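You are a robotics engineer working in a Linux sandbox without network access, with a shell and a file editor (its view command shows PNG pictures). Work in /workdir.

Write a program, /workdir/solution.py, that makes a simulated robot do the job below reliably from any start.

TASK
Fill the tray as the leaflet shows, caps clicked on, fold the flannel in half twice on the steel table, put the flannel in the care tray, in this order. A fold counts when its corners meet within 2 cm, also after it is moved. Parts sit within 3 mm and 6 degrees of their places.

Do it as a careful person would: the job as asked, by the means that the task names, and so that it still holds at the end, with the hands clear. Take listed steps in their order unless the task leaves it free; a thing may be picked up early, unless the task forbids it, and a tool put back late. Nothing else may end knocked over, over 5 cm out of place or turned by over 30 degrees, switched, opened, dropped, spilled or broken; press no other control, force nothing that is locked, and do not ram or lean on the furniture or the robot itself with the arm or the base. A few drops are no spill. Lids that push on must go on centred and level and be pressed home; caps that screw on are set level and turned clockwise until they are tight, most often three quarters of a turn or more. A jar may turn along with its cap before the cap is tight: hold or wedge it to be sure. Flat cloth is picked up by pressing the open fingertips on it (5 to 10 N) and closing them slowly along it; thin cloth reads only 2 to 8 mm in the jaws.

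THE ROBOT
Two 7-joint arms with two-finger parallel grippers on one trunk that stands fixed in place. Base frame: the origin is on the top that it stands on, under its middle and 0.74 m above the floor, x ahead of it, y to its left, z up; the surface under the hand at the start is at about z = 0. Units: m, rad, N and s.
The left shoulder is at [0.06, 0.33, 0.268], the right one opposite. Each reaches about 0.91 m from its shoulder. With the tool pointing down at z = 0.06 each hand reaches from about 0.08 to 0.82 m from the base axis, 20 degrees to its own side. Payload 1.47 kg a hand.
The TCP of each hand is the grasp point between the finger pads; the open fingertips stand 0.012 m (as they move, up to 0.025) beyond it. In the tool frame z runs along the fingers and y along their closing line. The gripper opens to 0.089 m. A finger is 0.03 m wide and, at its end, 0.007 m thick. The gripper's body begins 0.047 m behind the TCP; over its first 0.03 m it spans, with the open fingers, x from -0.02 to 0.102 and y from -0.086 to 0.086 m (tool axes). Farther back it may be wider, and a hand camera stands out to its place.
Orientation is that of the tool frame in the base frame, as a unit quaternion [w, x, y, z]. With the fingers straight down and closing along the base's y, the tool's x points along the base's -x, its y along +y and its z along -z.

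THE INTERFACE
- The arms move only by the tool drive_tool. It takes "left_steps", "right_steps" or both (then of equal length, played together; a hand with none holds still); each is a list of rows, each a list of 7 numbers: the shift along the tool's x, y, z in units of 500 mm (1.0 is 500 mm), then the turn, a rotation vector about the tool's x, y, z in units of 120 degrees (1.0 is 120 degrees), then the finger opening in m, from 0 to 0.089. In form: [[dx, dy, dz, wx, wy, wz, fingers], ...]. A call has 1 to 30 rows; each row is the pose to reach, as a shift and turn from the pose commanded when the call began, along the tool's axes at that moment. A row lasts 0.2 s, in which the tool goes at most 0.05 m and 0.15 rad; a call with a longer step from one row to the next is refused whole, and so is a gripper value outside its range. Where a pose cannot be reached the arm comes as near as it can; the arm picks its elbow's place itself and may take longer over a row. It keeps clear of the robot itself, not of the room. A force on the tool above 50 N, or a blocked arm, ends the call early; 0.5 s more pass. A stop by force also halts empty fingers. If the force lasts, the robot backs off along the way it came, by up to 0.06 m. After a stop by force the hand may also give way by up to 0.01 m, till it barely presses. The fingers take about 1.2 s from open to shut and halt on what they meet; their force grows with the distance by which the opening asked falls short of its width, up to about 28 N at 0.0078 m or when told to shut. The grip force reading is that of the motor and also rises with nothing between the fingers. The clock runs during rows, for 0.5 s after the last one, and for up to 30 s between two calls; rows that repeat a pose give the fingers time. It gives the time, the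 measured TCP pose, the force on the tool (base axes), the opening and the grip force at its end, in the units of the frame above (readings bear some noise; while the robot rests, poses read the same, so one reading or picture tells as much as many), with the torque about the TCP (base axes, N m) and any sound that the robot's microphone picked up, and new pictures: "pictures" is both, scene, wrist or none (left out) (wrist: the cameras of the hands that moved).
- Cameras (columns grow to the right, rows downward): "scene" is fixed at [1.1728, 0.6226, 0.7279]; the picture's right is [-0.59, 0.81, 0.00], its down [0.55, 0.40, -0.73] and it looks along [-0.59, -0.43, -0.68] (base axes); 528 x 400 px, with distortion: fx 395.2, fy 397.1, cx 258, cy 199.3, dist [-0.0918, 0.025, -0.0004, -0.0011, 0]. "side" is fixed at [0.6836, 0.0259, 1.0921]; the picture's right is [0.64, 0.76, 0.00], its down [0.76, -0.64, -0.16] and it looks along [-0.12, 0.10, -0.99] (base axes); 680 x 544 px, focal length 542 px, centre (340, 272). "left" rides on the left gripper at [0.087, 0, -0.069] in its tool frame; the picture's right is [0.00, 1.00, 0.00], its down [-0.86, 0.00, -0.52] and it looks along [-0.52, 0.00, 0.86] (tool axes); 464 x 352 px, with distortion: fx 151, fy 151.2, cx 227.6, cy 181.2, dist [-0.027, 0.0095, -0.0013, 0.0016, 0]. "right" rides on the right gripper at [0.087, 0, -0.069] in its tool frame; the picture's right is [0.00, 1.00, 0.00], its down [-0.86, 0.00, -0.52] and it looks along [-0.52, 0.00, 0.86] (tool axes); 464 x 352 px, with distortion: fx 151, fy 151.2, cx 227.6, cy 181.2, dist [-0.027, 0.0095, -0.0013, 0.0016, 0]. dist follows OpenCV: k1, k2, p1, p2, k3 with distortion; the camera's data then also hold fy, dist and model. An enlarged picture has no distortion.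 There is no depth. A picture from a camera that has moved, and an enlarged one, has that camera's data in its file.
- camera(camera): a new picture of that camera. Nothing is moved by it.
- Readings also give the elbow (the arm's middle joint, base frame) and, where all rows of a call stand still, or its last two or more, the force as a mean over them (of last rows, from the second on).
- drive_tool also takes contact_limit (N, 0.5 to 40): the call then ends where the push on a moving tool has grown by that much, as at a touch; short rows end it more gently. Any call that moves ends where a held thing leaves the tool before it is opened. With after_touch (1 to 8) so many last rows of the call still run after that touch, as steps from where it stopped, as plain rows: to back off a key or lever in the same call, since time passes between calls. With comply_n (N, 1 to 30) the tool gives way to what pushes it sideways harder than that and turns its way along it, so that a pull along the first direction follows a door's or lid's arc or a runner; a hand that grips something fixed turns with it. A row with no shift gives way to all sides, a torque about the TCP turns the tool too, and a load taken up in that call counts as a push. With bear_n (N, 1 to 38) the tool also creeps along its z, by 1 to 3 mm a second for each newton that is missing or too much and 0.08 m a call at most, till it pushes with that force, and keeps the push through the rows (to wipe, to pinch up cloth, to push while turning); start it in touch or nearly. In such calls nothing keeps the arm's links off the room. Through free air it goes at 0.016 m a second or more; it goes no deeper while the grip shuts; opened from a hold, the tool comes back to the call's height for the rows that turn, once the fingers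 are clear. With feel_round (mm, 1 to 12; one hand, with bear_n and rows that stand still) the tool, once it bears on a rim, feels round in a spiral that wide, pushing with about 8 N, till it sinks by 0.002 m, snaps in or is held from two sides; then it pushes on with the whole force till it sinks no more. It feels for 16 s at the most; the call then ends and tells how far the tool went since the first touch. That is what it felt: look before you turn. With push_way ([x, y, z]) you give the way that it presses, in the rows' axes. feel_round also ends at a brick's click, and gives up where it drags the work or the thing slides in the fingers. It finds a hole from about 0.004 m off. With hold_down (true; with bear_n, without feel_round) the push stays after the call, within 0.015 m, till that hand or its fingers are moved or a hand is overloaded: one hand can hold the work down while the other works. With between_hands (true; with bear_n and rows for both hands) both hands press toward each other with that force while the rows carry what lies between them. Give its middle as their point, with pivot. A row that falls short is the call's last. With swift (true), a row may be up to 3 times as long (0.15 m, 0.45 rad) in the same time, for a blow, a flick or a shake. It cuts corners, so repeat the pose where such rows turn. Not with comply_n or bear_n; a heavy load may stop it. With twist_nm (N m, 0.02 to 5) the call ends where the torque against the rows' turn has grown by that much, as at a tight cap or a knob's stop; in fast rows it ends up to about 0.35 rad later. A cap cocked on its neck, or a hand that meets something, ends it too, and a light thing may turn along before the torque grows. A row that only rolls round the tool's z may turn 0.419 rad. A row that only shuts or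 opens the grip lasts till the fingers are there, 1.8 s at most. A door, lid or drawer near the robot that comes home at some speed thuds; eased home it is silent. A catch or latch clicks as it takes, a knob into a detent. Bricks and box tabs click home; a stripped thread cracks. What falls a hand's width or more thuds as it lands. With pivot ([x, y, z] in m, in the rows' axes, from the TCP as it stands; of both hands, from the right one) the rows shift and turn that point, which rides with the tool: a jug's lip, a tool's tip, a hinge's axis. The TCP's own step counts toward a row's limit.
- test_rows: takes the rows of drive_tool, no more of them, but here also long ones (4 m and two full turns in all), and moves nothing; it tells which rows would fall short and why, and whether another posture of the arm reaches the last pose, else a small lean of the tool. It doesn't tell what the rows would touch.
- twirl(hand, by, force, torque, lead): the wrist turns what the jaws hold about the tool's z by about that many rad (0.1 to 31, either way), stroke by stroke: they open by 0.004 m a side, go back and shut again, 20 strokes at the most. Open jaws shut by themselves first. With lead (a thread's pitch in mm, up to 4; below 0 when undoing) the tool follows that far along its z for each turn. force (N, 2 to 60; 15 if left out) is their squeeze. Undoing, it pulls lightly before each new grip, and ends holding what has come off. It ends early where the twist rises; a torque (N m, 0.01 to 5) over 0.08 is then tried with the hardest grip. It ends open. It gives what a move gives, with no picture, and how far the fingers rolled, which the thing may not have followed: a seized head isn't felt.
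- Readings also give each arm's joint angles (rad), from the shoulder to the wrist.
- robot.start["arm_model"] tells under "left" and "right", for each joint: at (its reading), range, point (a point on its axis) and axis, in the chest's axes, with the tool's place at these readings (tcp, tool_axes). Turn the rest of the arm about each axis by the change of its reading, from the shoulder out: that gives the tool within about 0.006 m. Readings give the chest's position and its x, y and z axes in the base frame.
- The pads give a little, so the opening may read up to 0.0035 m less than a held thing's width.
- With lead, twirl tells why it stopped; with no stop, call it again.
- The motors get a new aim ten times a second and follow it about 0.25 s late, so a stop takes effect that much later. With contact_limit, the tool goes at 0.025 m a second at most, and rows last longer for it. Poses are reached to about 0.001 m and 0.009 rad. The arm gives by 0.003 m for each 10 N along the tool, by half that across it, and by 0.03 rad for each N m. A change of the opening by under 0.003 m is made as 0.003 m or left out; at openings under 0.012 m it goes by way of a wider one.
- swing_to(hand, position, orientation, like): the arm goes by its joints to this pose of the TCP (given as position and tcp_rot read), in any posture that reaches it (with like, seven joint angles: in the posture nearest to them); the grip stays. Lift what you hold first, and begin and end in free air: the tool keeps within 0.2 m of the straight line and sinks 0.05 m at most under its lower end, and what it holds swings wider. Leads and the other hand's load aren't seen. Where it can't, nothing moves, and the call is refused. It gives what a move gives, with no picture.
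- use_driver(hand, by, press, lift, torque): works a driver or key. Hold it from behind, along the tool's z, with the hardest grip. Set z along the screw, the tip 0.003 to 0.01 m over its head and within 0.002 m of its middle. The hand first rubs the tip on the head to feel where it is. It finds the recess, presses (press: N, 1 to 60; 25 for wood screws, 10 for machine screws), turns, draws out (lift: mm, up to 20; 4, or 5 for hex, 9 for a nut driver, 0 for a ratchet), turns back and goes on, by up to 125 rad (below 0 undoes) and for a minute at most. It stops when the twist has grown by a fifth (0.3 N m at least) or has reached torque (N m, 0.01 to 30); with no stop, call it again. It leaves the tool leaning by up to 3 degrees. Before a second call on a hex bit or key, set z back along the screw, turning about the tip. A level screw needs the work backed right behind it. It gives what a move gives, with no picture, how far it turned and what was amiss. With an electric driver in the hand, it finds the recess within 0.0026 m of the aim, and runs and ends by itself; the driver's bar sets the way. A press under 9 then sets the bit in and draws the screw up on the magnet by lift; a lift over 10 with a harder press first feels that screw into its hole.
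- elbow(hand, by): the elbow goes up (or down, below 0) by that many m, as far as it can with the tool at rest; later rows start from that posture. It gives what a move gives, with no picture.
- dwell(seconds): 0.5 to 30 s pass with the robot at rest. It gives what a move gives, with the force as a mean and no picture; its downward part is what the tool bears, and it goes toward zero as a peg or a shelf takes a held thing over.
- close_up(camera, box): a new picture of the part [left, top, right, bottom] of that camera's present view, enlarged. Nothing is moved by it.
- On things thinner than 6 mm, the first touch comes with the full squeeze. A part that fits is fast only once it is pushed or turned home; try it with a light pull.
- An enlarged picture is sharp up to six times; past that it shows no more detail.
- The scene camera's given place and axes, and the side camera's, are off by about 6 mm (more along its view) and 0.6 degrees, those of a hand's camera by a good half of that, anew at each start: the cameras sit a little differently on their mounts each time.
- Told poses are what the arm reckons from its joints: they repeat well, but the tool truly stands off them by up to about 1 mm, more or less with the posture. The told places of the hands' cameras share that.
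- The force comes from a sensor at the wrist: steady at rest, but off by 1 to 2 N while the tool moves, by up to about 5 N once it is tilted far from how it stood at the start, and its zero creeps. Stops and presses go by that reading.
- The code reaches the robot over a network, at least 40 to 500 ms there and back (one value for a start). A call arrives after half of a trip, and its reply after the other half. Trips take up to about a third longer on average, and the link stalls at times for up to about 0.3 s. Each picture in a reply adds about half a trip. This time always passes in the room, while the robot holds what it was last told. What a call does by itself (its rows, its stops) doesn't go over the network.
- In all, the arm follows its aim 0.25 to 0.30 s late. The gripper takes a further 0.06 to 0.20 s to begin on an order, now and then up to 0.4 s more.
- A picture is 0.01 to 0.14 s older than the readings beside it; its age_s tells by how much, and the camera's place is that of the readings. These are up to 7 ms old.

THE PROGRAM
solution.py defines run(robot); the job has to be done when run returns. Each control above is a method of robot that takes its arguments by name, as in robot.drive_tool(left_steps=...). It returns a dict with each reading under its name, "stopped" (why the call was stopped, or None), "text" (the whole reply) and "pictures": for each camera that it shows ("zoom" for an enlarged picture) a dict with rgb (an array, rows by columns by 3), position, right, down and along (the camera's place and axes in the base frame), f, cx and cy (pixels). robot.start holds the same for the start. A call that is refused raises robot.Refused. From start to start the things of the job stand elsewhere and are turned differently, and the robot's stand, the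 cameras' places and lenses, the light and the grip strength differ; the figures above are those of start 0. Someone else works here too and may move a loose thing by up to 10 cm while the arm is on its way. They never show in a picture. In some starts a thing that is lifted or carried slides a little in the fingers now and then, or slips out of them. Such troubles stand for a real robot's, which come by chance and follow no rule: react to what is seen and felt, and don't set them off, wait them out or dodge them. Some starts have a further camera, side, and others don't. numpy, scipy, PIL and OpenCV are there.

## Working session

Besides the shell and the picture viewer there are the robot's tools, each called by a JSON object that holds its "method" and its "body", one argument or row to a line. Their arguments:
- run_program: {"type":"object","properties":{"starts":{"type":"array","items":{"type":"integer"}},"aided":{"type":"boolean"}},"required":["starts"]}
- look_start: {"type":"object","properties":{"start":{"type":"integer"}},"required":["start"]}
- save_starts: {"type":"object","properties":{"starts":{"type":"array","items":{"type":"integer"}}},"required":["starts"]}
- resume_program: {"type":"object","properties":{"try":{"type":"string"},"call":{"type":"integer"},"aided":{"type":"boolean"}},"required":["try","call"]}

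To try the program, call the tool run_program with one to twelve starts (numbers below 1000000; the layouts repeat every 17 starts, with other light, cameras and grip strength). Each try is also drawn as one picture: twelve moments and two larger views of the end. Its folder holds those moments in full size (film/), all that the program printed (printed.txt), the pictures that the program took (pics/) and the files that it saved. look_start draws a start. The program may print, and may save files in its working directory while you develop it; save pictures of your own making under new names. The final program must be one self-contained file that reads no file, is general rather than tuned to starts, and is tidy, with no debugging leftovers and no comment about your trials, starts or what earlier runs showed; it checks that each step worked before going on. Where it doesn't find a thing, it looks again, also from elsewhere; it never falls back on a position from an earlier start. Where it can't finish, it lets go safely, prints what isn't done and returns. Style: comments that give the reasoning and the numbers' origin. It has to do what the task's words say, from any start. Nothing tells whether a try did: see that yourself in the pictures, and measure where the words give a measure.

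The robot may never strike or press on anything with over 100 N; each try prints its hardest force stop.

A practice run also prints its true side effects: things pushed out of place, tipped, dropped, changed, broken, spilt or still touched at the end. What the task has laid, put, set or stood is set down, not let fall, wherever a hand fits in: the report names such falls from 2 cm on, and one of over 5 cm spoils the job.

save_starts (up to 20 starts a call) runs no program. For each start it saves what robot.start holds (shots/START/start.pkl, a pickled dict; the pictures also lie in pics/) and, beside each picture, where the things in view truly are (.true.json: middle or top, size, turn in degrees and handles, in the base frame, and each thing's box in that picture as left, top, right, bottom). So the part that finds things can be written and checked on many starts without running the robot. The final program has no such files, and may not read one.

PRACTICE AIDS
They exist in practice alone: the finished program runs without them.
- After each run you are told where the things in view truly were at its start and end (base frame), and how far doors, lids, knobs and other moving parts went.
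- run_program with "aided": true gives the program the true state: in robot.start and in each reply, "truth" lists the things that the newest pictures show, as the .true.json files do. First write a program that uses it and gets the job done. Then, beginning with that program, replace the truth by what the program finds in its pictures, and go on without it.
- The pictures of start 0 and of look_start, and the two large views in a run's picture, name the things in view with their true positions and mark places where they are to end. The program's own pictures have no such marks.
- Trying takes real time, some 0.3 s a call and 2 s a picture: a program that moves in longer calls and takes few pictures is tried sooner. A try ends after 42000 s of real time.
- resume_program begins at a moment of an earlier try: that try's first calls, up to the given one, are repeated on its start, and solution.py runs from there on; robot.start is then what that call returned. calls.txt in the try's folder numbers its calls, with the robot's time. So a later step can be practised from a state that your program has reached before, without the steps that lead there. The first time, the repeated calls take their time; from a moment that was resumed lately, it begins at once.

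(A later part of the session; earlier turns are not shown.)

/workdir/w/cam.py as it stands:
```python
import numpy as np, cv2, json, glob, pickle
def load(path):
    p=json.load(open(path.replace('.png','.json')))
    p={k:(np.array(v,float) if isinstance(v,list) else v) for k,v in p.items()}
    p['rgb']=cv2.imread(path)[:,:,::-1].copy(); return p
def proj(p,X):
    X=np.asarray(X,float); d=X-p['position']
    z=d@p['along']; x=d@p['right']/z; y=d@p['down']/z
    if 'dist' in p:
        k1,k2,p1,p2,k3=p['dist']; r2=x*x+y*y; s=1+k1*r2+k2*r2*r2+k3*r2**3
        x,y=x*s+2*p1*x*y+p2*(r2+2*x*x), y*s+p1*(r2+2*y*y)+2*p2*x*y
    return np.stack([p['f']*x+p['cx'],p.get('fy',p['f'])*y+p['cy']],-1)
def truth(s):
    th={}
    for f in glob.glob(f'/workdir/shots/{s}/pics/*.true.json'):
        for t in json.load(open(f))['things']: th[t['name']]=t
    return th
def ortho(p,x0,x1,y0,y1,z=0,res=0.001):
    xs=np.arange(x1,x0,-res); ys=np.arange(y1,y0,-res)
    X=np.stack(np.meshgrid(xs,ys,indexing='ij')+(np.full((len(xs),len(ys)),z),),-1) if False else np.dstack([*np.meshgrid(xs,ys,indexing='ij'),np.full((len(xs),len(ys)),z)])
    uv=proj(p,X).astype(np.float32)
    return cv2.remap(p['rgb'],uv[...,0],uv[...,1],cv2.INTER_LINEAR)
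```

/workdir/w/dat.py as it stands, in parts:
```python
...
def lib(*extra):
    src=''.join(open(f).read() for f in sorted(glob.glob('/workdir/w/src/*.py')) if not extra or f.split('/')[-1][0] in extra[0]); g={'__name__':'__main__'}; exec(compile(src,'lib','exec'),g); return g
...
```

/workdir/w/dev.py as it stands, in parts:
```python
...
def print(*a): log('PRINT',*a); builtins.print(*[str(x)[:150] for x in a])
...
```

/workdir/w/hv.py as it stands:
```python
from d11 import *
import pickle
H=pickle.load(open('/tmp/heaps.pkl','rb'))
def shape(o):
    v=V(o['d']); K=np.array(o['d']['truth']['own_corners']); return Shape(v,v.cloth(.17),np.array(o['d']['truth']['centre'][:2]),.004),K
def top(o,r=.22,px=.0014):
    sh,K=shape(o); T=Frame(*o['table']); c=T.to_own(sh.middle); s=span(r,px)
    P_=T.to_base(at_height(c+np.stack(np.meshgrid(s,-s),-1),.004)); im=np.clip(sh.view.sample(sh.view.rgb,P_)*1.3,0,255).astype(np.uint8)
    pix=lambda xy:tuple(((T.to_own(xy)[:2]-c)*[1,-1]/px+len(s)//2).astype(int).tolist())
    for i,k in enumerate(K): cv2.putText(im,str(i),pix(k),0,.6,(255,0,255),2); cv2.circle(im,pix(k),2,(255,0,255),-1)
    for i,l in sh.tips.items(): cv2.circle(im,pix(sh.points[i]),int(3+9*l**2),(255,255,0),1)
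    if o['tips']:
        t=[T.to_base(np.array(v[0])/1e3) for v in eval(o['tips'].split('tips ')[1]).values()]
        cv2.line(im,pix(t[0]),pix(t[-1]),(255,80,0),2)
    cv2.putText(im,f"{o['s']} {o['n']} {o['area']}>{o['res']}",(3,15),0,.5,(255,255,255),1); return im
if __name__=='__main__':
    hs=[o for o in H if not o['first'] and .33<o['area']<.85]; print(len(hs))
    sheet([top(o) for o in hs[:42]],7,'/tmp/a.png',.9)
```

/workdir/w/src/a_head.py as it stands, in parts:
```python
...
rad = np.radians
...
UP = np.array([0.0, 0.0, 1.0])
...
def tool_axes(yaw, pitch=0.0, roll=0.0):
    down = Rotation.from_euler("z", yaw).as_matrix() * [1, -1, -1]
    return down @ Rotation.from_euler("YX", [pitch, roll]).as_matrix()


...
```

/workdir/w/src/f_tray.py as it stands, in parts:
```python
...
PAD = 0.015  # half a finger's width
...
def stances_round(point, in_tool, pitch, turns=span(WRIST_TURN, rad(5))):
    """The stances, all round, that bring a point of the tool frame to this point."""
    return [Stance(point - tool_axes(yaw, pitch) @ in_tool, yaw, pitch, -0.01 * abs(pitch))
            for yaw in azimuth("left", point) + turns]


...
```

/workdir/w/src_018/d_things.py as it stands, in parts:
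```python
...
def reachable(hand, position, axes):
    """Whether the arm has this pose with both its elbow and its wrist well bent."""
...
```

```bash
cd /workdir/w; cp -r src src_019; cat fake.py; cat hb.py | head -60
```

```text
"offline tray world: kinematics, crude contact, painter renderer"
import sys,pickle,os,time; sys.path.insert(0,'/workdir/w'); import numpy as np, cv2
from scipy.spatial.transform import Rotation as Rot
from cam import truth,proj
from dat import lib,NAME
G=lib(); globals().update({k:G[k] for k in 'Part Tray Leaflet Scene UP SIZES SQUARE TRAY_HALF BAY_HALF BAY_Y DECK_Z SEAT_Z FLOOR_Z at_height circle replace hand_points tip_length unit way'.split()})
RGB=dict(red=(170,35,30),orange=(230,110,30),yellow=(220,185,40),blue=(35,75,180),white=(225,222,215))
CLOTH=[]
class Fake:
    class Refused(Exception): pass
    def __init__(s,k,seed=0,pdrop=0):
        s.start=pickle.load(open(f'/workdir/shots/{k}/start.pkl','rb')); T=__import__('plan').full(k); s.now=dict(s.start); s.rng=np.random.default_rng(seed); s.pdrop=pdrop; s.n=0
        s.w=Scene(); s.w.tray=Tray(np.array(T['care tray']['centre'][:2]),np.radians(T['care tray']['yaw'])); L=T['leaflet']; y=np.radians(L['yaw'])
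        s.w.leaflet=Leaflet(np.array(L['centre'][:2])-.0965*way(y+np.pi/2),y); s.edge=np.array(T['steel table']['top'][:2])@way(np.radians(135))-.375
        s.parts={}
        for (c,kd),n in NAME.items():
            p=np.array(T[n]['centre'][:2]) if n in T else np.array([.8,.1]); s.parts[f'{c} {kd}']=Part(c,kd,at_height(p,0))
        s.heap=np.array(T['flannel']['own_corners']); m=s.heap.mean(0); s.heap=np.r_[s.heap,circle(m*[1,1,0],.07)[0]]; s.held=None; s.snapped=set(); s.mount=s.rng.normal(0,.003,3); s.moved=False; s.drops=0; s.warned=0
    def fk(s,h,q):
        m=s.start['arm_model'][h]; R=np.eye(3); t=np.array([0,0,.268]); P=[];A=[]
        for p,a,d in zip(np.array(m['point']),np.array(m['axis']),np.asarray(q)-m['at']):
            P.append(R@p+t); A.append(R@a); Q=cv2.Rodrigues(a/np.linalg.norm(a)*d)[0]; t=t+R@(p-Q@p); R=R@Q
        return R@m['tcp']+t, R@np.array(m['tool_axes']).T, np.array(P), np.array(A)
    def R(s,h): return Rot.from_quat(np.roll(s.now[h+'_tcp_rot'],-1)).as_matrix()
    def floor(s,p):
        seat=s.w.seat(p); off=np.linalg.norm((p.base-seat.base)[:2])
        if p.upright and off<.0013: return seat.base[2]
        if p.upright and off<.012: return DECK_Z if p.kind=='bottle' else SEAT_Z+SIZES[p.colour][1]
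        return s.w.ground(p.middle[:2])
    def low(s,p): return min(p.base[2],p.top[2])-p.radius*np.sqrt(max(0,1-p.axis[2]**2))*(not p.upright)
    def settle(s,n,axis=None):
        p=s.parts[n]; a=p.axis if axis is None else axis; a=UP*np.sign(a[2]) if abs(a[2])>.9 else unit(a*[1,1,0]); f=s.floor(p)
        if axis is None and s.low(p)-f>.02: print('   FALL',n,round(s.low(p)-f,3))
        xy=s.w.seat(p).base[:2] if f==s.w.seat(p).base[2] else p.middle[:2]
        s.parts[n]=replace(p,axis=a,base=at_height(xy,f+(p.height/2 if a[2] else p.radius))-p.height/2*a); s.held=None
    def place(s,p,R):
        if s.held: n,b,a=s.held; s.parts[n]=replace(s.parts[n],base=p+R@b,axis=R@a)
    def touch(s,p,R,w):
        if s.held and s.low(s.parts[s.held[0]])<s.floor(s.parts[s.held[0]]): return 'held'
        H=p+hand_points(w)@R.T
        if H[:,2].min()<-.0005: return 'table'
        if s.w.tray.distance(H).min()<-.002: return 'tray'
        for n,q in s.parts.items():
            if (not s.held or n!=s.held[0]) and np.linalg.norm(q.middle-p)<.2 and q.distance(H).min()<-.0015 and (q.holds(H).any() or q.kind=='cap'): return n
    def drive_tool(s,**kw):
        stop=None; heard=''
        for h in('left','right'):
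            rows=kw.get(h+'_steps')
            if not rows: continue
            assert len(rows)<=30; p0=np.array(s.now[h+'_position']); R0=s.R(h); q=np.array(s.now[h+'_joint angles']); pp,Rp=p0,R0; w=s.now[h+'_width']; n=len(rows)
            for r in rows:
                r=np.array(r); p=p0+R0@r[:3]*.5; R=R0@Rot.from_rotvec(r[3:6]*np.radians(120)).as_matrix(); assert np.linalg.norm(p-pp)<.0501 and Rot.from_matrix(R@Rp.T).magnitude()<.151 and 0<=r[6]<=.089,(r,p-pp)
                if h=='left':
                    if s.held and r[6]>w+.002: s.settle(s.held[0])
                    if not s.held and r[6]<w:
                        for nm,t in s.parts.items():
                            c=(np.linspace(t.base,t.top,15)-p)@R; k=(abs(c[:,0])<.017)&(abs(c[:,1])<w/2)&(c[:,2]<.025+(t.radius if not t.upright else 0))&(c[:,2]>-.01)
                            if k.any() and r[6]<2*t.radius<w: s.held=(nm,(t.base-p)@R*[1,0,1]+s.rng.normal(0,.0007,3)*[1,0,1],unit(t.axis@R*[1,0,1]))
                    w=2*s.parts[s.held[0]].radius-.001 if s.held else r[6]
                    if not s.held and kw.get('contact_limit')==8:
                        for nm,t in s.parts.items():
                            if np.linalg.norm((t.middle-pp-.025*R[:,2])[:2])<.012 and t.distance(pp+.025*R[:,2])<.005: s.parts[nm]=t.moved((p-pp)*[1,1,0])
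                    if 'feel_round' in kw and s.held:
                        t=s.parts[s.held[0]]; d=(s.w.seat(t).base-t.base)*[1,1,0]
                        if np.linalg.norm(d)<.005: p=p0=p+d
                    for f in np.linspace(0,1,int(np.linalg.norm(p-pp)/.0005)+2)[1:] if 'contact_limit' in kw else [1]:
                        x=pp+f*(p-pp); s.place(x,R); t=s.touch(x,R,w)
                        if t and 'contact_limit' in kw and (p-pp)[2]<-1e-5:
                            stop='touch'; p=x
                            if 'cap' in t and kw['contact_limit']>25 and t not in s.snapped: heard='snap'; s.snapped.add(t)
                            elif t!='held' and 'cap' not in t: print('   touched',t)
                            break
                        elif t and (p-pp)[2]<=1e-5 and kw.get('contact_limit')!=8 and np.linalg.norm(p-pp)>1e-4: print('   BUMP',t,round(s.now['t']))
                    if s.held and p[2]>.085 and s.rng.random()<s.pdrop and s.drops<3:
                        nm=s.held[0]; t=s.parts[nm]; s.drops+=1
                        for _ in range(99):
                            xy=t.middle[:2]+s.rng.normal(0,.03+_*.002,2); ring=circle(at_height(xy,.02),t.height/2+.003 if t.kind=='bottle' else t.radius+.004)[0]
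                            if s.w.tray.distance(ring).min()>0 and xy@way(np.radians(135))>s.edge+.04 and s.w.leaflet.distance(ring).min()>.02 and min(o.distance(ring).min() for m,o in s.parts.items() if m!=nm)>0: break
                        s.parts[nm]=replace(t,base=at_height(xy,.1)); a=at_height(way(s.rng.uniform(0,7)),0) if t.kind=='bottle' or s.rng.random()<.4 else UP*s.rng.choice([-1,1])
                        s.settle(nm,a); heard='thud'; w=r[6]; print('   DROP',nm,s.parts[nm].middle.round(3),a.round(1))
                else: w=r[6]
                if r[6]==0 and CLOTH: w=.012
                pp,Rp=p,R
                for _ in range(2):
                    x,Rc,P,A=s.fk(h,q); J=np.vstack([np.cross(A,x-P).T,A.T]); q=q+J.T@np.linalg.solve(J@J.T+1e-4*np.eye(6),np.r_[p-x,Rot.from_matrix(R@Rc.T).as_rotvec()])
                if (np.abs(q[[0,1,2,4,6]])>[3.05,2.03,3.05,3.05,3.05]).any() or q[3]<.1 or q[5]<.1 or P[3][2]<.14: 
                    if s.now['t']>s.warned: print('   LIMIT',h,q.round(1),round(s.now['t']),p0.round(2),p.round(2),R[:,2].round(1),[f.name for f in __import__('traceback').extract_stack()][-7:-2]); s.warned=s.now['t']+5
                if stop: break
            s.now.update({h+'_position':p.tolist(),h+'_tcp_rot':np.roll(Rot.from_matrix(R).as_quat(),1).tolist(),h+'_width':w,h+'_joint angles':q.tolist()})
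        s.now['t']+=.2*n+.7; s.now['stopped']=stop; return dict(s.now,heard=heard,text='')
    def swing_to(s,hand,position,orientation,like): s.now[hand+'_joint angles']=like; s.now['t']+=2; s.now['stopped']=None; return dict(s.now)
    def pic(s,h):
        R=s.R(h); c=dict(s.start['pictures'][h]); c.update(position=s.now[h+'_position']+R@np.array([.087,0,-.069]),right=R[:,1],down=R@np.array([-.8557,0,-.5174]),along=R@np.array([-.5174,0,.8557])); return c
    def render(s,c):
        t=dict(c,position=c['position']+s.R('left')@s.mount); eye=t['position']; im=np.zeros((704,928,3),np.uint8); im[:]=(130,115,90); tr=s.w.tray
        def poly(P,col,hull=False):
            P=np.array(P)
            if not hull: P=np.concatenate([np.linspace(a,b,40) for a,b in zip(P,np.roll(P,-1,0))])
            z=(P-eye)@t['along']; P=P+np.maximum(.25*np.linalg.norm(P-eye,axis=1)-z,0)[:,None]*t['along']; uv=(np.clip(proj(t,P)*2+.5,-2e4,2e4)*16).astype(np.int32)
            cv2.fillPoly(im,[cv2.convexHull(uv) if hull else uv],tuple(map(float,col)),cv2.LINE_8,4)
        poly(G['Frame'](s.edge*way(np.radians(135)),np.radians(45)).to_base([[-.3,0,0],[1.1,0,0],[1.1,.75,0],[-.3,.75,0]]),(110,112,115))
        poly(s.w.leaflet.face(SQUARE[:,0]*.21,(SQUARE[:,1]>0)*.297),(215,200,175))
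        box=lambda h,y,z:tr.to_base(at_height(SQUARE*h+[0,y],z)); poly(np.r_[box(TRAY_HALF,0,0),box(TRAY_HALF,0,DECK_Z)],(30,45,28),True); poly(box(TRAY_HALF,0,DECK_Z),(75,100,65)); poly(box(BAY_HALF,BAY_Y,DECK_Z),(45,65,40))
        for cl,z in SIZES.items(): poly(circle(tr.socket(cl),z[0]+.0041)[0],RGB[cl],True); poly(circle(tr.socket(cl),z[0]+.0008)[0],(20,28,18),True)
        segs=[]; poly(s.heap,(45,135,130),True)
        for p in s.parts.values():
            rims=p.rims.copy(); rims[0,0]=p.radius
            if p.upright and p.kind=='bottle' and np.linalg.norm((p.base-s.w.seat(p).base)[:2])<.003: rims[:,1]=np.maximum(rims[:,1],DECK_Z-p.base[2])
            L=[]
            for i,((r0,z0),(r1,z1)) in enumerate(zip(rims,rims[1:])):
                white=p.kind=='bottle' and (z0>=SIZES[p.colour][3]-.0004 or (i==1 and p.colour!='white')); col=np.array(RGB['white' if white else p.colour])*(.72 if abs(r0-r1)<.0005 else 1)
                L.append((np.r_[circle(p.base+z0*p.axis,r0,p.axis)[0],circle(p.base+z1*p.axis,r1,p.axis)[0]],col,(z0+z1)/2))
            e=(eye-p.base)@p.axis; L.sort(key=lambda l:-abs(l[2]-e))
            if e>p.height: L.append((circle(p.top,rims[-1,0],p.axis)[0],RGB[p.colour] if p.kind=='cap' else (190,190,185),0))
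            if e<0: L.append((circle(p.base,p.radius,p.axis)[0],RGB[p.colour],0)); L+=[(circle(p.base,p.rims[0,0],p.axis)[0],np.array(RGB[p.colour])*.65,0)]*(p.kind=='cap')
            segs.append((np.linalg.norm(p.middle-eye),L))
        for _,L in sorted(segs,key=lambda x:-x[0]):
            for P,col,_ in L: poly(P,col,True)
        im=cv2.GaussianBlur(cv2.resize(im,(464,352),interpolation=cv2.INTER_AREA).astype(np.float32),(0,0),.7)+s.rng.normal(0,2,(352,464,3)); s.n+=1; s.now['t']+=.3
        c['rgb']=np.clip(im,0,255).astype(np.uint8); s.last=c['rgb']; return c
    def camera(s,camera): return dict(text='',pictures={camera:s.render(s.pic(camera))})
    def close_up(s,camera,box):
        c=s.pic(camera); k=464/(box[2]-box[0]); c.pop('dist'); c.pop('fy'); c.update(f=c['f']*k,cx=(c['cx']-box[0])*k,cy=(c['cy']-box[1])*k); return dict(text='',pictures={'zoom':s.render(c)})
def trace(r):
    F=G['Filler']; ch=F.check_hold
    def check(s,*a):
        h0=s.carried(); v=ch(s,*a); h=s.carried(); t=r.parts[str(h)]; r.ims.append(r.last)
        print(round(r.now['t']),h,'before',(h0.base-t.base)*1e3,'after',(h.base-t.base)*1e3,np.degrees(h.axis-t.axis),'tray',(s.scene.tray.socket(h.colour)-r.w.tray.socket(h.colour))[:2]*1e3); return v
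    r.ims=[]; S=G['Scout']; rec=S.recognise; sd=F.set_down
    def recog(s,part,views,reach,*a,**k):
        o=rec(s,part,views,reach,*a,**k); part=part[0]; t=r.parts[str(part)]
        if r.drops and (o is None or len(views)>1): print('  rec',len(views),part,'true',t.axis.round(1),'guess',part.axis.round(1),(part.middle-t.middle)*1e3,'->',o and (o.axis.round(1),(o.middle-t.middle)*1e3)); r.ims.append(r.last)
        return o
    def setd(s): sd(s); print('  set down, pitch',np.degrees(s.arms.pose('left')[4]).round())
    ch_=F.choose
    def choose(s,part,*a,**k):
        st=ch_(s,part,*a,**k)
        if st.room<-.003:
            H=st.position+hand_points(st.opening)@G['tool_axes'](st.yaw,st.pitch).T; print('  room',np.degrees([st.yaw,st.pitch]),st.room,'z',H[:,2].min(),'tray',s.scene.tray.distance(H).min(),'leaf',s.scene.leaflet.distance(H).min(),{str(o):o.distance(H).min().round(3) for o in s.scene.others(part) if o.distance(H).min()<.01})
        return st
    so=S.sort_out
    def sort(s,v):
        so(s,v)
        for n,t in r.parts.items():
            if n not in map(str,s.scene.placed) and (n not in s.scene.loose or np.linalg.norm(s.scene.loose[n].middle-t.middle)>.02): print('  sort: missed',n,t.middle.round(2),n in s.scene.loose,[round(float(q),2) for q,o in s.options if str(o)==n and np.linalg.norm(o.middle-t.middle)<.02 and q>0][:5],sorted([round(float(q),2) for q,o in s.options if str(o)==n])[-3:]); r.ims+=[x.rgb for x in v[:9:3]]
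    S.sort_out=sort; F.choose=choose; S.recognise=recog; F.set_down=setd
def cloth(r,skip):
    F=G['Folder']; fs=F.fold_and_stow
    def after(name,lo,hi):
        f=getattr(F,name)
        def g(s,sh,*a):
            o=f(s,sh,*a); s.covered=[]; print(name,o,round(r.now['t']),s.scene.table.to_own(s.site().xy).round(2),np.round(r.now['left_joint angles'],1),np.round(r.now['right_joint angles'],1))
            r.heap=s.site().to_base(at_height(np.where(SQUARE>0,hi,lo),.008)) if lo else r.w.tray.to_base(at_height(SQUARE*.075+[0,.03],.014))
            return o
        setattr(F,name,g)
    after('spread',[-.15,-.17],[.15,.13]); after('peel',[-.1,-.17],[.1,.13]); after('first_fold',[-.15,-.175],[.15,-.025]); after('second_fold',[-.17,-.175],[-.02,-.025]); after('stow',None,None)
    def run(s): CLOTH.append(1); fs(s)
    F.fold_and_stow=run; ps=F.plan_stow; gp=F.gap; gaps=[]
    def gap(s,p): gaps.append(gp(s,p)); return gaps[-1]
    F.gap=gap; hv=F.hover
    def hover(s,*a): print('   gaps',np.round(np.array(gaps[-4:])*1e3),[round(np.degrees(p.yaw-s.scene.table.yaw)) for p in a[0].values()]); gaps.clear(); hv(s,*a)
    F.hover=hover
    def plan(s,*a): o=ps(s,*a); o and len(gaps)>3 and r.now['left_position'][2]<.14 and print('   stow yaws',np.degrees(np.array([o[0].yaw,o[2].yaw])-s.scene.table.yaw).round()); return o
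    F.plan_stow=plan
    def fill(s):
        s.scene.placed=list(G['PARTS']); s.scene.loose={}; r.parts={n:r.w.seat(p) for n,p in r.parts.items()}
    if skip: G['Filler'].fill=fill
if __name__=='__main__':
    r=Fake(int(sys.argv[1]),int(sys.argv[2]),float(sys.argv[3])); t=time.time(); len(sys.argv)>4 and trace(r); cloth(r,float(sys.argv[3])<0); G['run'](r); len(sys.argv)>4 and __import__('dat').sheet(r.ims[:12],4,'/workdir/w/m1.png',.8); cv2.imwrite('/workdir/w/m2.png',r.last[...,::-1])
    print('END',sys.argv[1:],'robot s',round(r.now['t']),'pics',r.n,'real',round(time.time()-t),'off',[n for n,p in r.parts.items() if np.linalg.norm(p.base-r.w.seat(p).base)>.002],'snapped',len(r.snapped))
from hv import *
F=[]
for h,o in enumerate(H):
    if o['area']<.2: continue
    sh,K=shape(o); T=Frame(*o['table']); rows=[]
    b25=sh.bend(.025)
    for a in sh.tips:
        for b in sh.tips:
            pa,pb=sh.points[[a,b]]; ch=np.linalg.norm(pa-pb)
            if ch<.15: continue
            run=sh.run(a,b); L_=len(run)*STRIDE
            if L_>.45: continue
            da,db=(np.linalg.norm(K[:,:2]-p,axis=1) for p in (pa,pb)); adj=(da.argmin()-db.argmin())%2==1
            e=max(da.min(),db.min()); lab=(1 if e<.02 else .6 if e<.05 else .2*(min(da.min(),db.min())<.03)) if adj else (0.2*(min(da.min(),db.min())<.03) if e>.05 else 0)
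            inner=b25[run[12:-12]]
            rows.append([lab,sh.tips[a],sh.tips[b],ch,L_,max(0,-b25[run].min()),max(0,inner.max()),sh.edge_likeness(a,b),np.degrees(b25[a]),np.degrees(b25[b]),T.to_own(pa)[1],T.to_own(pb)[1],np.degrees(nearest_turn(T.yaw-heading(pb-pa),rad(-45))),np.abs(inner).mean()])
    F.append((o['s'],o['n'],o['first'],o['area'],np.array(rows).reshape(-1,14)))
pickle.dump(F,open('/tmp/F.pkl','wb'))
```

```bash
cd /workdir/w; cat src/d_things.py; grep -n "def reachable" -A22 src/*.py
```

```text
# ---------------------------------------------------------------- the things on the table


@dataclass(frozen=True, eq=False)
class Part:
    """A bottle or a cap.  base is the middle of the end that is meant to be down."""
    colour: str
    kind: str
    base: np.ndarray = field(default_factory=lambda: np.zeros(3))
    axis: np.ndarray = field(default_factory=lambda: UP)

    def __str__(self):
        return f"{self.colour} {self.kind}"

    @property
    def radius(self):
        return SIZES[self.colour][0 if self.kind == "bottle" else 4]

    @property
    def height(self):
        return SIZES[self.colour][1 if self.kind == "bottle" else 5]

    @property
    def top(self):
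        return self.base + self.height * self.axis

    @property
    def middle(self):
        return self.base + self.height / 2 * self.axis

    @property
    def upright(self):
        return self.axis[2] > np.cos(rad(20))

    @cached_property
    def rims(self):
        """Radius and height of each circle that shows as an edge, from the base up."""
        r, high, (neck, shoulder) = self.radius, self.height, SIZES[self.colour][2:4]
        if self.kind == "cap":
            return np.array([(neck + 0.0006, 0), (r, 0.0014), (r - 0.0002, high - 0.0002)])
        band = [] if self.colour == "white" else [(r, shoulder - 0.0266), (r, shoulder - 0.0066)]
        return np.array([(r, 0.001), *band, (r, shoulder - 0.0008), (neck, shoulder - 0.0003),
                         (neck, high - 0.0014), (neck - 0.0012, high - 0.0002)])

    def own(self, points):
        """How far the points lie out from its axis, and up along it."""
        along = (points - self.base) @ self.axis
        return np.linalg.norm(points - self.base - along[..., None] * self.axis, axis=-1), along

    def holds(self, points):
        out, along = self.own(points)
        return out < np.interp(along + 0.0002, self.rims[:, 1], self.rims[:, 0], 0, 0) - 0.0003

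    def distance(self, points):
        out, along = self.own(points)
        return np.maximum(out - self.radius, np.abs(along - self.height / 2) - self.height / 2)

    def overlaps(self, other):
        core = np.linspace(self.base, self.top, 7)[1:-1]
        return other.distance(core).min() < 0.004

    def sight(self, view, screens=()):
        """Its rims and side lines that show in a view, past itself and the screens."""
        lines = [circle(self.base + z * self.axis, r, self.axis) for r, z in self.rims]
        toward = np.cross(self.axis, np.cross(view.eye - self.base, self.axis))
        for (r, low), (upper, high) in zip(self.rims, self.rims[1:]):
            grazing = r / max(np.linalg.norm(toward), 1e-6)
            if abs(r - upper) < 0.0005 and grazing < 1:
                for side in (-1, 1):
                    spoke = grazing * unit(toward) + side * np.sqrt(1 - grazing ** 2) * np.cross(self.axis, unit(toward))
                    lines.append(line(*(self.base + r * spoke + z * self.axis for z in (low, high))))
        return sight(view, joined(lines), [self, *screens])

    def moved(self, shift, turn=np.zeros(3)):
        axis = Rotation.from_rotvec(turn).apply(self.axis)
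        return replace(self, base=self.middle + shift - self.height / 2 * axis, axis=axis)

    def flipped(self):
        return replace(self, base=self.top, axis=-self.axis)

    def fitted(self, views, reach, screens=(), shifts=FLAT, turns=(), finest=0.0):
        """The match of every outline point, and itself as laid on the edges in these views."""
        shift, turn, match = fit([self.sight(view, screens) for view in views], reach, shifts, turns,
                                 self.middle, max(self.height / 2, 0.02), finest)
        return match, self.moved(shift, turn)

    def slid(self, view, reach, screens, axes):
        """The mean match, and itself as it is seen to have slid and tipped between pads with these axes."""
        options = []
        for tilt in span(rad(24), rad(4)):
            _, guess = self.moved(0, tilt * axes[:, 1]).fitted([view], reach, screens, axes.T[::2])
            match, guess = guess.fitted([view], 0.001, screens, axes.T)
            # One view tells tilt and depth poorly, so a big change has to match clearly better.
            trust = 1 - 0.3 * abs(tilt) - np.linalg.norm(guess.middle - self.middle) / 0.1
            options.append((trust * match.mean(), match.mean(), guess))
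        return best(options)[1:]

    def tint(self, views, screens=()):
        """How much of what should show in its colour does."""
        r, (neck, shoulder) = self.radius, SIZES[self.colour][2:4]
        bands = ([(r, 0.008), (r, 0.02), ((r + neck) / 2, shoulder)] if self.kind == "bottle"
                 else [(r, self.height / 2), (0.6 * r, self.height)])
        skin = joined([circle(self.base + z * self.axis, radius, self.axis) for radius, z in bands])
        shown = [sight(view, skin, [self, *screens])[1][0] for view in views]
        values = [view.sample(view.colours[self.colour], points) for view, points in zip(views, shown) if len(points)]
        return np.concatenate(values).mean() if values else 0.0


@dataclass
class Frame:
    """A place on the table with a heading."""
    xy: np.ndarray
    yaw: float

    def to_base(self, points):
        points = np.array(points, float)
        points[..., :2] = self.xy + points[..., :1] * way(self.yaw) + points[..., 1:2] * across(way(self.yaw))
        return points

    def to_own(self, points):
        points = np.array(points, float)
        points[..., :2] = (points[..., :2] - self.xy) @ np.array([way(self.yaw), across(way(self.yaw))]).T
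        return points

    def fitted(self, sights, reach, lever, finest=0.0):
        """The mean match, and itself as shifted and turned till the outlines lie on the edges."""
        shift, turn, match = fit(sights, reach, FLAT, [UP], at_height(self.xy, 0), lever, finest)
        return match.mean(), replace(self, xy=self.xy + shift[:2], yaw=self.yaw + turn[2])


class Tray(Frame):
    def socket(self, colour, z=DECK_Z):
        return self.to_base([SOCKET_X[colour], ROW_Y, z])

    def ring(self, colour):
        return joined([circle(self.socket(colour), SIZES[colour][0] + edge) for edge in RING_EDGES])

    def outline(self):
        rims = [polygon(self.to_base(at_height(corners, DECK_Z)), 0.008)
                for corners in (SQUARE * TRAY_HALF, SQUARE * BAY_HALF + [0, BAY_Y])]
        return joined(rims + [tuple(array[::3] for array in self.ring(colour)) for colour in SOCKET_X])

    def distance(self, points):
        """The gap to its walls, or four times the gap to what is level, which may come closer."""
        own = self.to_own(points)
        outside = np.maximum(np.max(np.abs(own[..., :2]) - TRAY_HALF, -1), 4 * (own[..., 2] - DECK_Z))
        in_bay = np.minimum(np.min(BAY_HALF - np.abs(own[..., :2] - [0, BAY_Y]), -1), 4 * (own[..., 2] - FLOOR_Z))
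        return np.maximum(outside, in_bay)

    def holds(self, points):
        return self.distance(points) < -0.0003


class Leaflet(Frame):
    """An A3 board that leans back on a prop; its frame is at the middle of its foot."""
    HALF, LENGTH = 0.21, 0.297
    SLOPE = unit(np.array([0, 0.134, 0.265]))

    def face(self, x, up):
        return self.to_base(np.multiply.outer(x, [1, 0, 0]) + np.multiply.outer(up, self.SLOPE))

    def outline(self, step):
        return polygon(self.face(SQUARE[:, 0] * self.HALF, (SQUARE[:, 1] > 0) * self.LENGTH), step)

    def distance(self, points):
        own = self.to_own(points)
        nearest = self.face(np.clip(own[..., 0], -self.HALF, self.HALF), np.clip(own @ self.SLOPE, 0, self.LENGTH))
        return np.linalg.norm(points - nearest, axis=-1)


def hand_points(opening):
    """Points on the underside of the gripper and its camera, in the tool frame."""
    tip, inner = tip_length(opening), opening / 2
    # A finger is 0.007 thick at its end and thickens in two steps toward its knuckle.
    finger = np.concatenate([grid(span(0.016, 0.008), np.linspace(inner, inner + thick, 3), [z])
                             for z, thick in ((tip, 0.008), (tip - 0.012, 0.016), (tip - 0.04, 0.03))])
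    return np.concatenate([finger, finger * [1, -1, 1],
                           grid(span(0.02, 0.02), span(0.086, 0.0143), [-0.047]),
                           grid(np.linspace(0.06, 0.105, 4), span(0.025, 0.0125), [-0.047]),
                           grid(np.linspace(-0.045, 0.06, 6), span(0.075, 0.025), [-0.077, -0.15]),
                           grid(span(0.045, 0.045), span(0.045, 0.045), [-0.11, -0.19, -0.23, -0.27])])


def reachable(hand, position, axes):
    """Whether the arm has this pose with both its elbow and its wrist well bent."""
    # The wrist bends 0.247 behind the TCP and 0.076 aside; the links to it are 0.298 and 0.351 long.
    wrist = position - 0.247 * axes[:, 2] - SHOULDER[hand]
    wrist -= 0.076 * unit(wrist - (wrist @ axes[:, 2]) * axes[:, 2])
    length = np.linalg.norm(wrist)
    if not 0.135 < length < 0.625:
        return False
    # The forearm's axis lies 0.22 rad steeper than its link.
    slope = np.arcsin(wrist[2] / length) - np.arccos((length ** 2 + 0.351 ** 2 - 0.298 ** 2) / (0.702 * length)) - 0.22
    forearm = np.append(np.cos(slope) * unit(wrist[:2]), np.sin(slope))
    return forearm @ axes[:, 2] < np.cos(0.35)

src/d_things.py:185:def reachable(hand, position, axes):
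src/d_things.py-186-    """Whether the arm has this pose with both its elbow and its wrist well bent."""
src/d_things.py-187-    # The wrist bends 0.247 behind the TCP and 0.076 aside; the links to it are 0.298 and 0.351 long.
src/d_things.py-188-    wrist = position - 0.247 * axes[:, 2] - SHOULDER[hand]
src/d_things.py-189-    wrist -= 0.076 * unit(wrist - (wrist @ axes[:, 2]) * axes[:, 2])
src/d_things.py-190-    length = np.linalg.norm(wrist)
src/d_things.py-191-    if not 0.135 < length < 0.625:
src/d_things.py-192-        return False
src/d_things.py-193-    # The forearm's axis lies 0.22 rad steeper than its link.
src/d_things.py-194-    slope = np.arcsin(wrist[2] / length) - np.arccos((length ** 2 + 0.351 ** 2 - 0.298 ** 2) / (0.702 * length)) - 0.22
src/d_things.py-195-    forearm = np.append(np.cos(slope) * unit(wrist[:2]), np.sin(slope))
src/d_things.py-196-    return forearm @ axes[:, 2] < np.cos(0.35)
src/d_things.py-197-
```

```bash
cd /workdir/w; ls /workdir/runs/019_start691 | head -30 | tr '\n' ' '; echo; grep -h "MOVED" /workdir/runs/019_*/log.txt | cut -c1-120 | awk '{print $4,$5,$6}' | sort | uniq -c | sort -rn | head; 
python3 - <<E
from dat import lib
import numpy as np
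G=lib(); globals().update(G)
for d in (.74,.78,.80,.82,.84,.86):
    out=[]
    for p in (20,30,40,45,55,65):
        pt=np.array([.06+d,.33,.01]); ok=[]
        for st in stances_round(pt,np.array([-PAD*np.sin(rad(p)),0,.019]),rad(p)):
            if all(reachable('left',st.position+z*UP,tool_axes(st.yaw,st.pitch)) for z in (0,.12)) and st.yaw>=0: ok.append(round(np.degrees(st.yaw)))
        out.append((p,ok[:1],ok[-1:]))
    print(d,out)
E
```

```text
calls.txt data.pkl film film.png log.txt pics printed.txt solution.py v_00_setback.png 
      1 care tray [0.465,
0.74 [(20, [0], [50]), (30, [25], [60]), (40, [30], [65]), (45, [25], [65]), (55, [10], [65]), (65, [0], [65])]
0.78 [(20, [], []), (30, [10], [40]), (40, [30], [50]), (45, [25], [55]), (55, [20], [55]), (65, [0], [55])]
0.8 [(20, [], []), (30, [0], [25]), (40, [25], [40]), (45, [25], [45]), (55, [20], [50]), (65, [0], [50])]
0.82 [(20, [], []), (30, [], []), (40, [20], [30]), (45, [25], [35]), (55, [25], [40]), (65, [0], [45])]
0.84 [(20, [], []), (30, [], []), (40, [], []), (45, [], []), (55, [25], [30]), (65, [0], [35])]
0.86 [(20, [], []), (30, [], []), (40, [], []), (45, [], []), (55, [], []), (65, [20], [20])]
```

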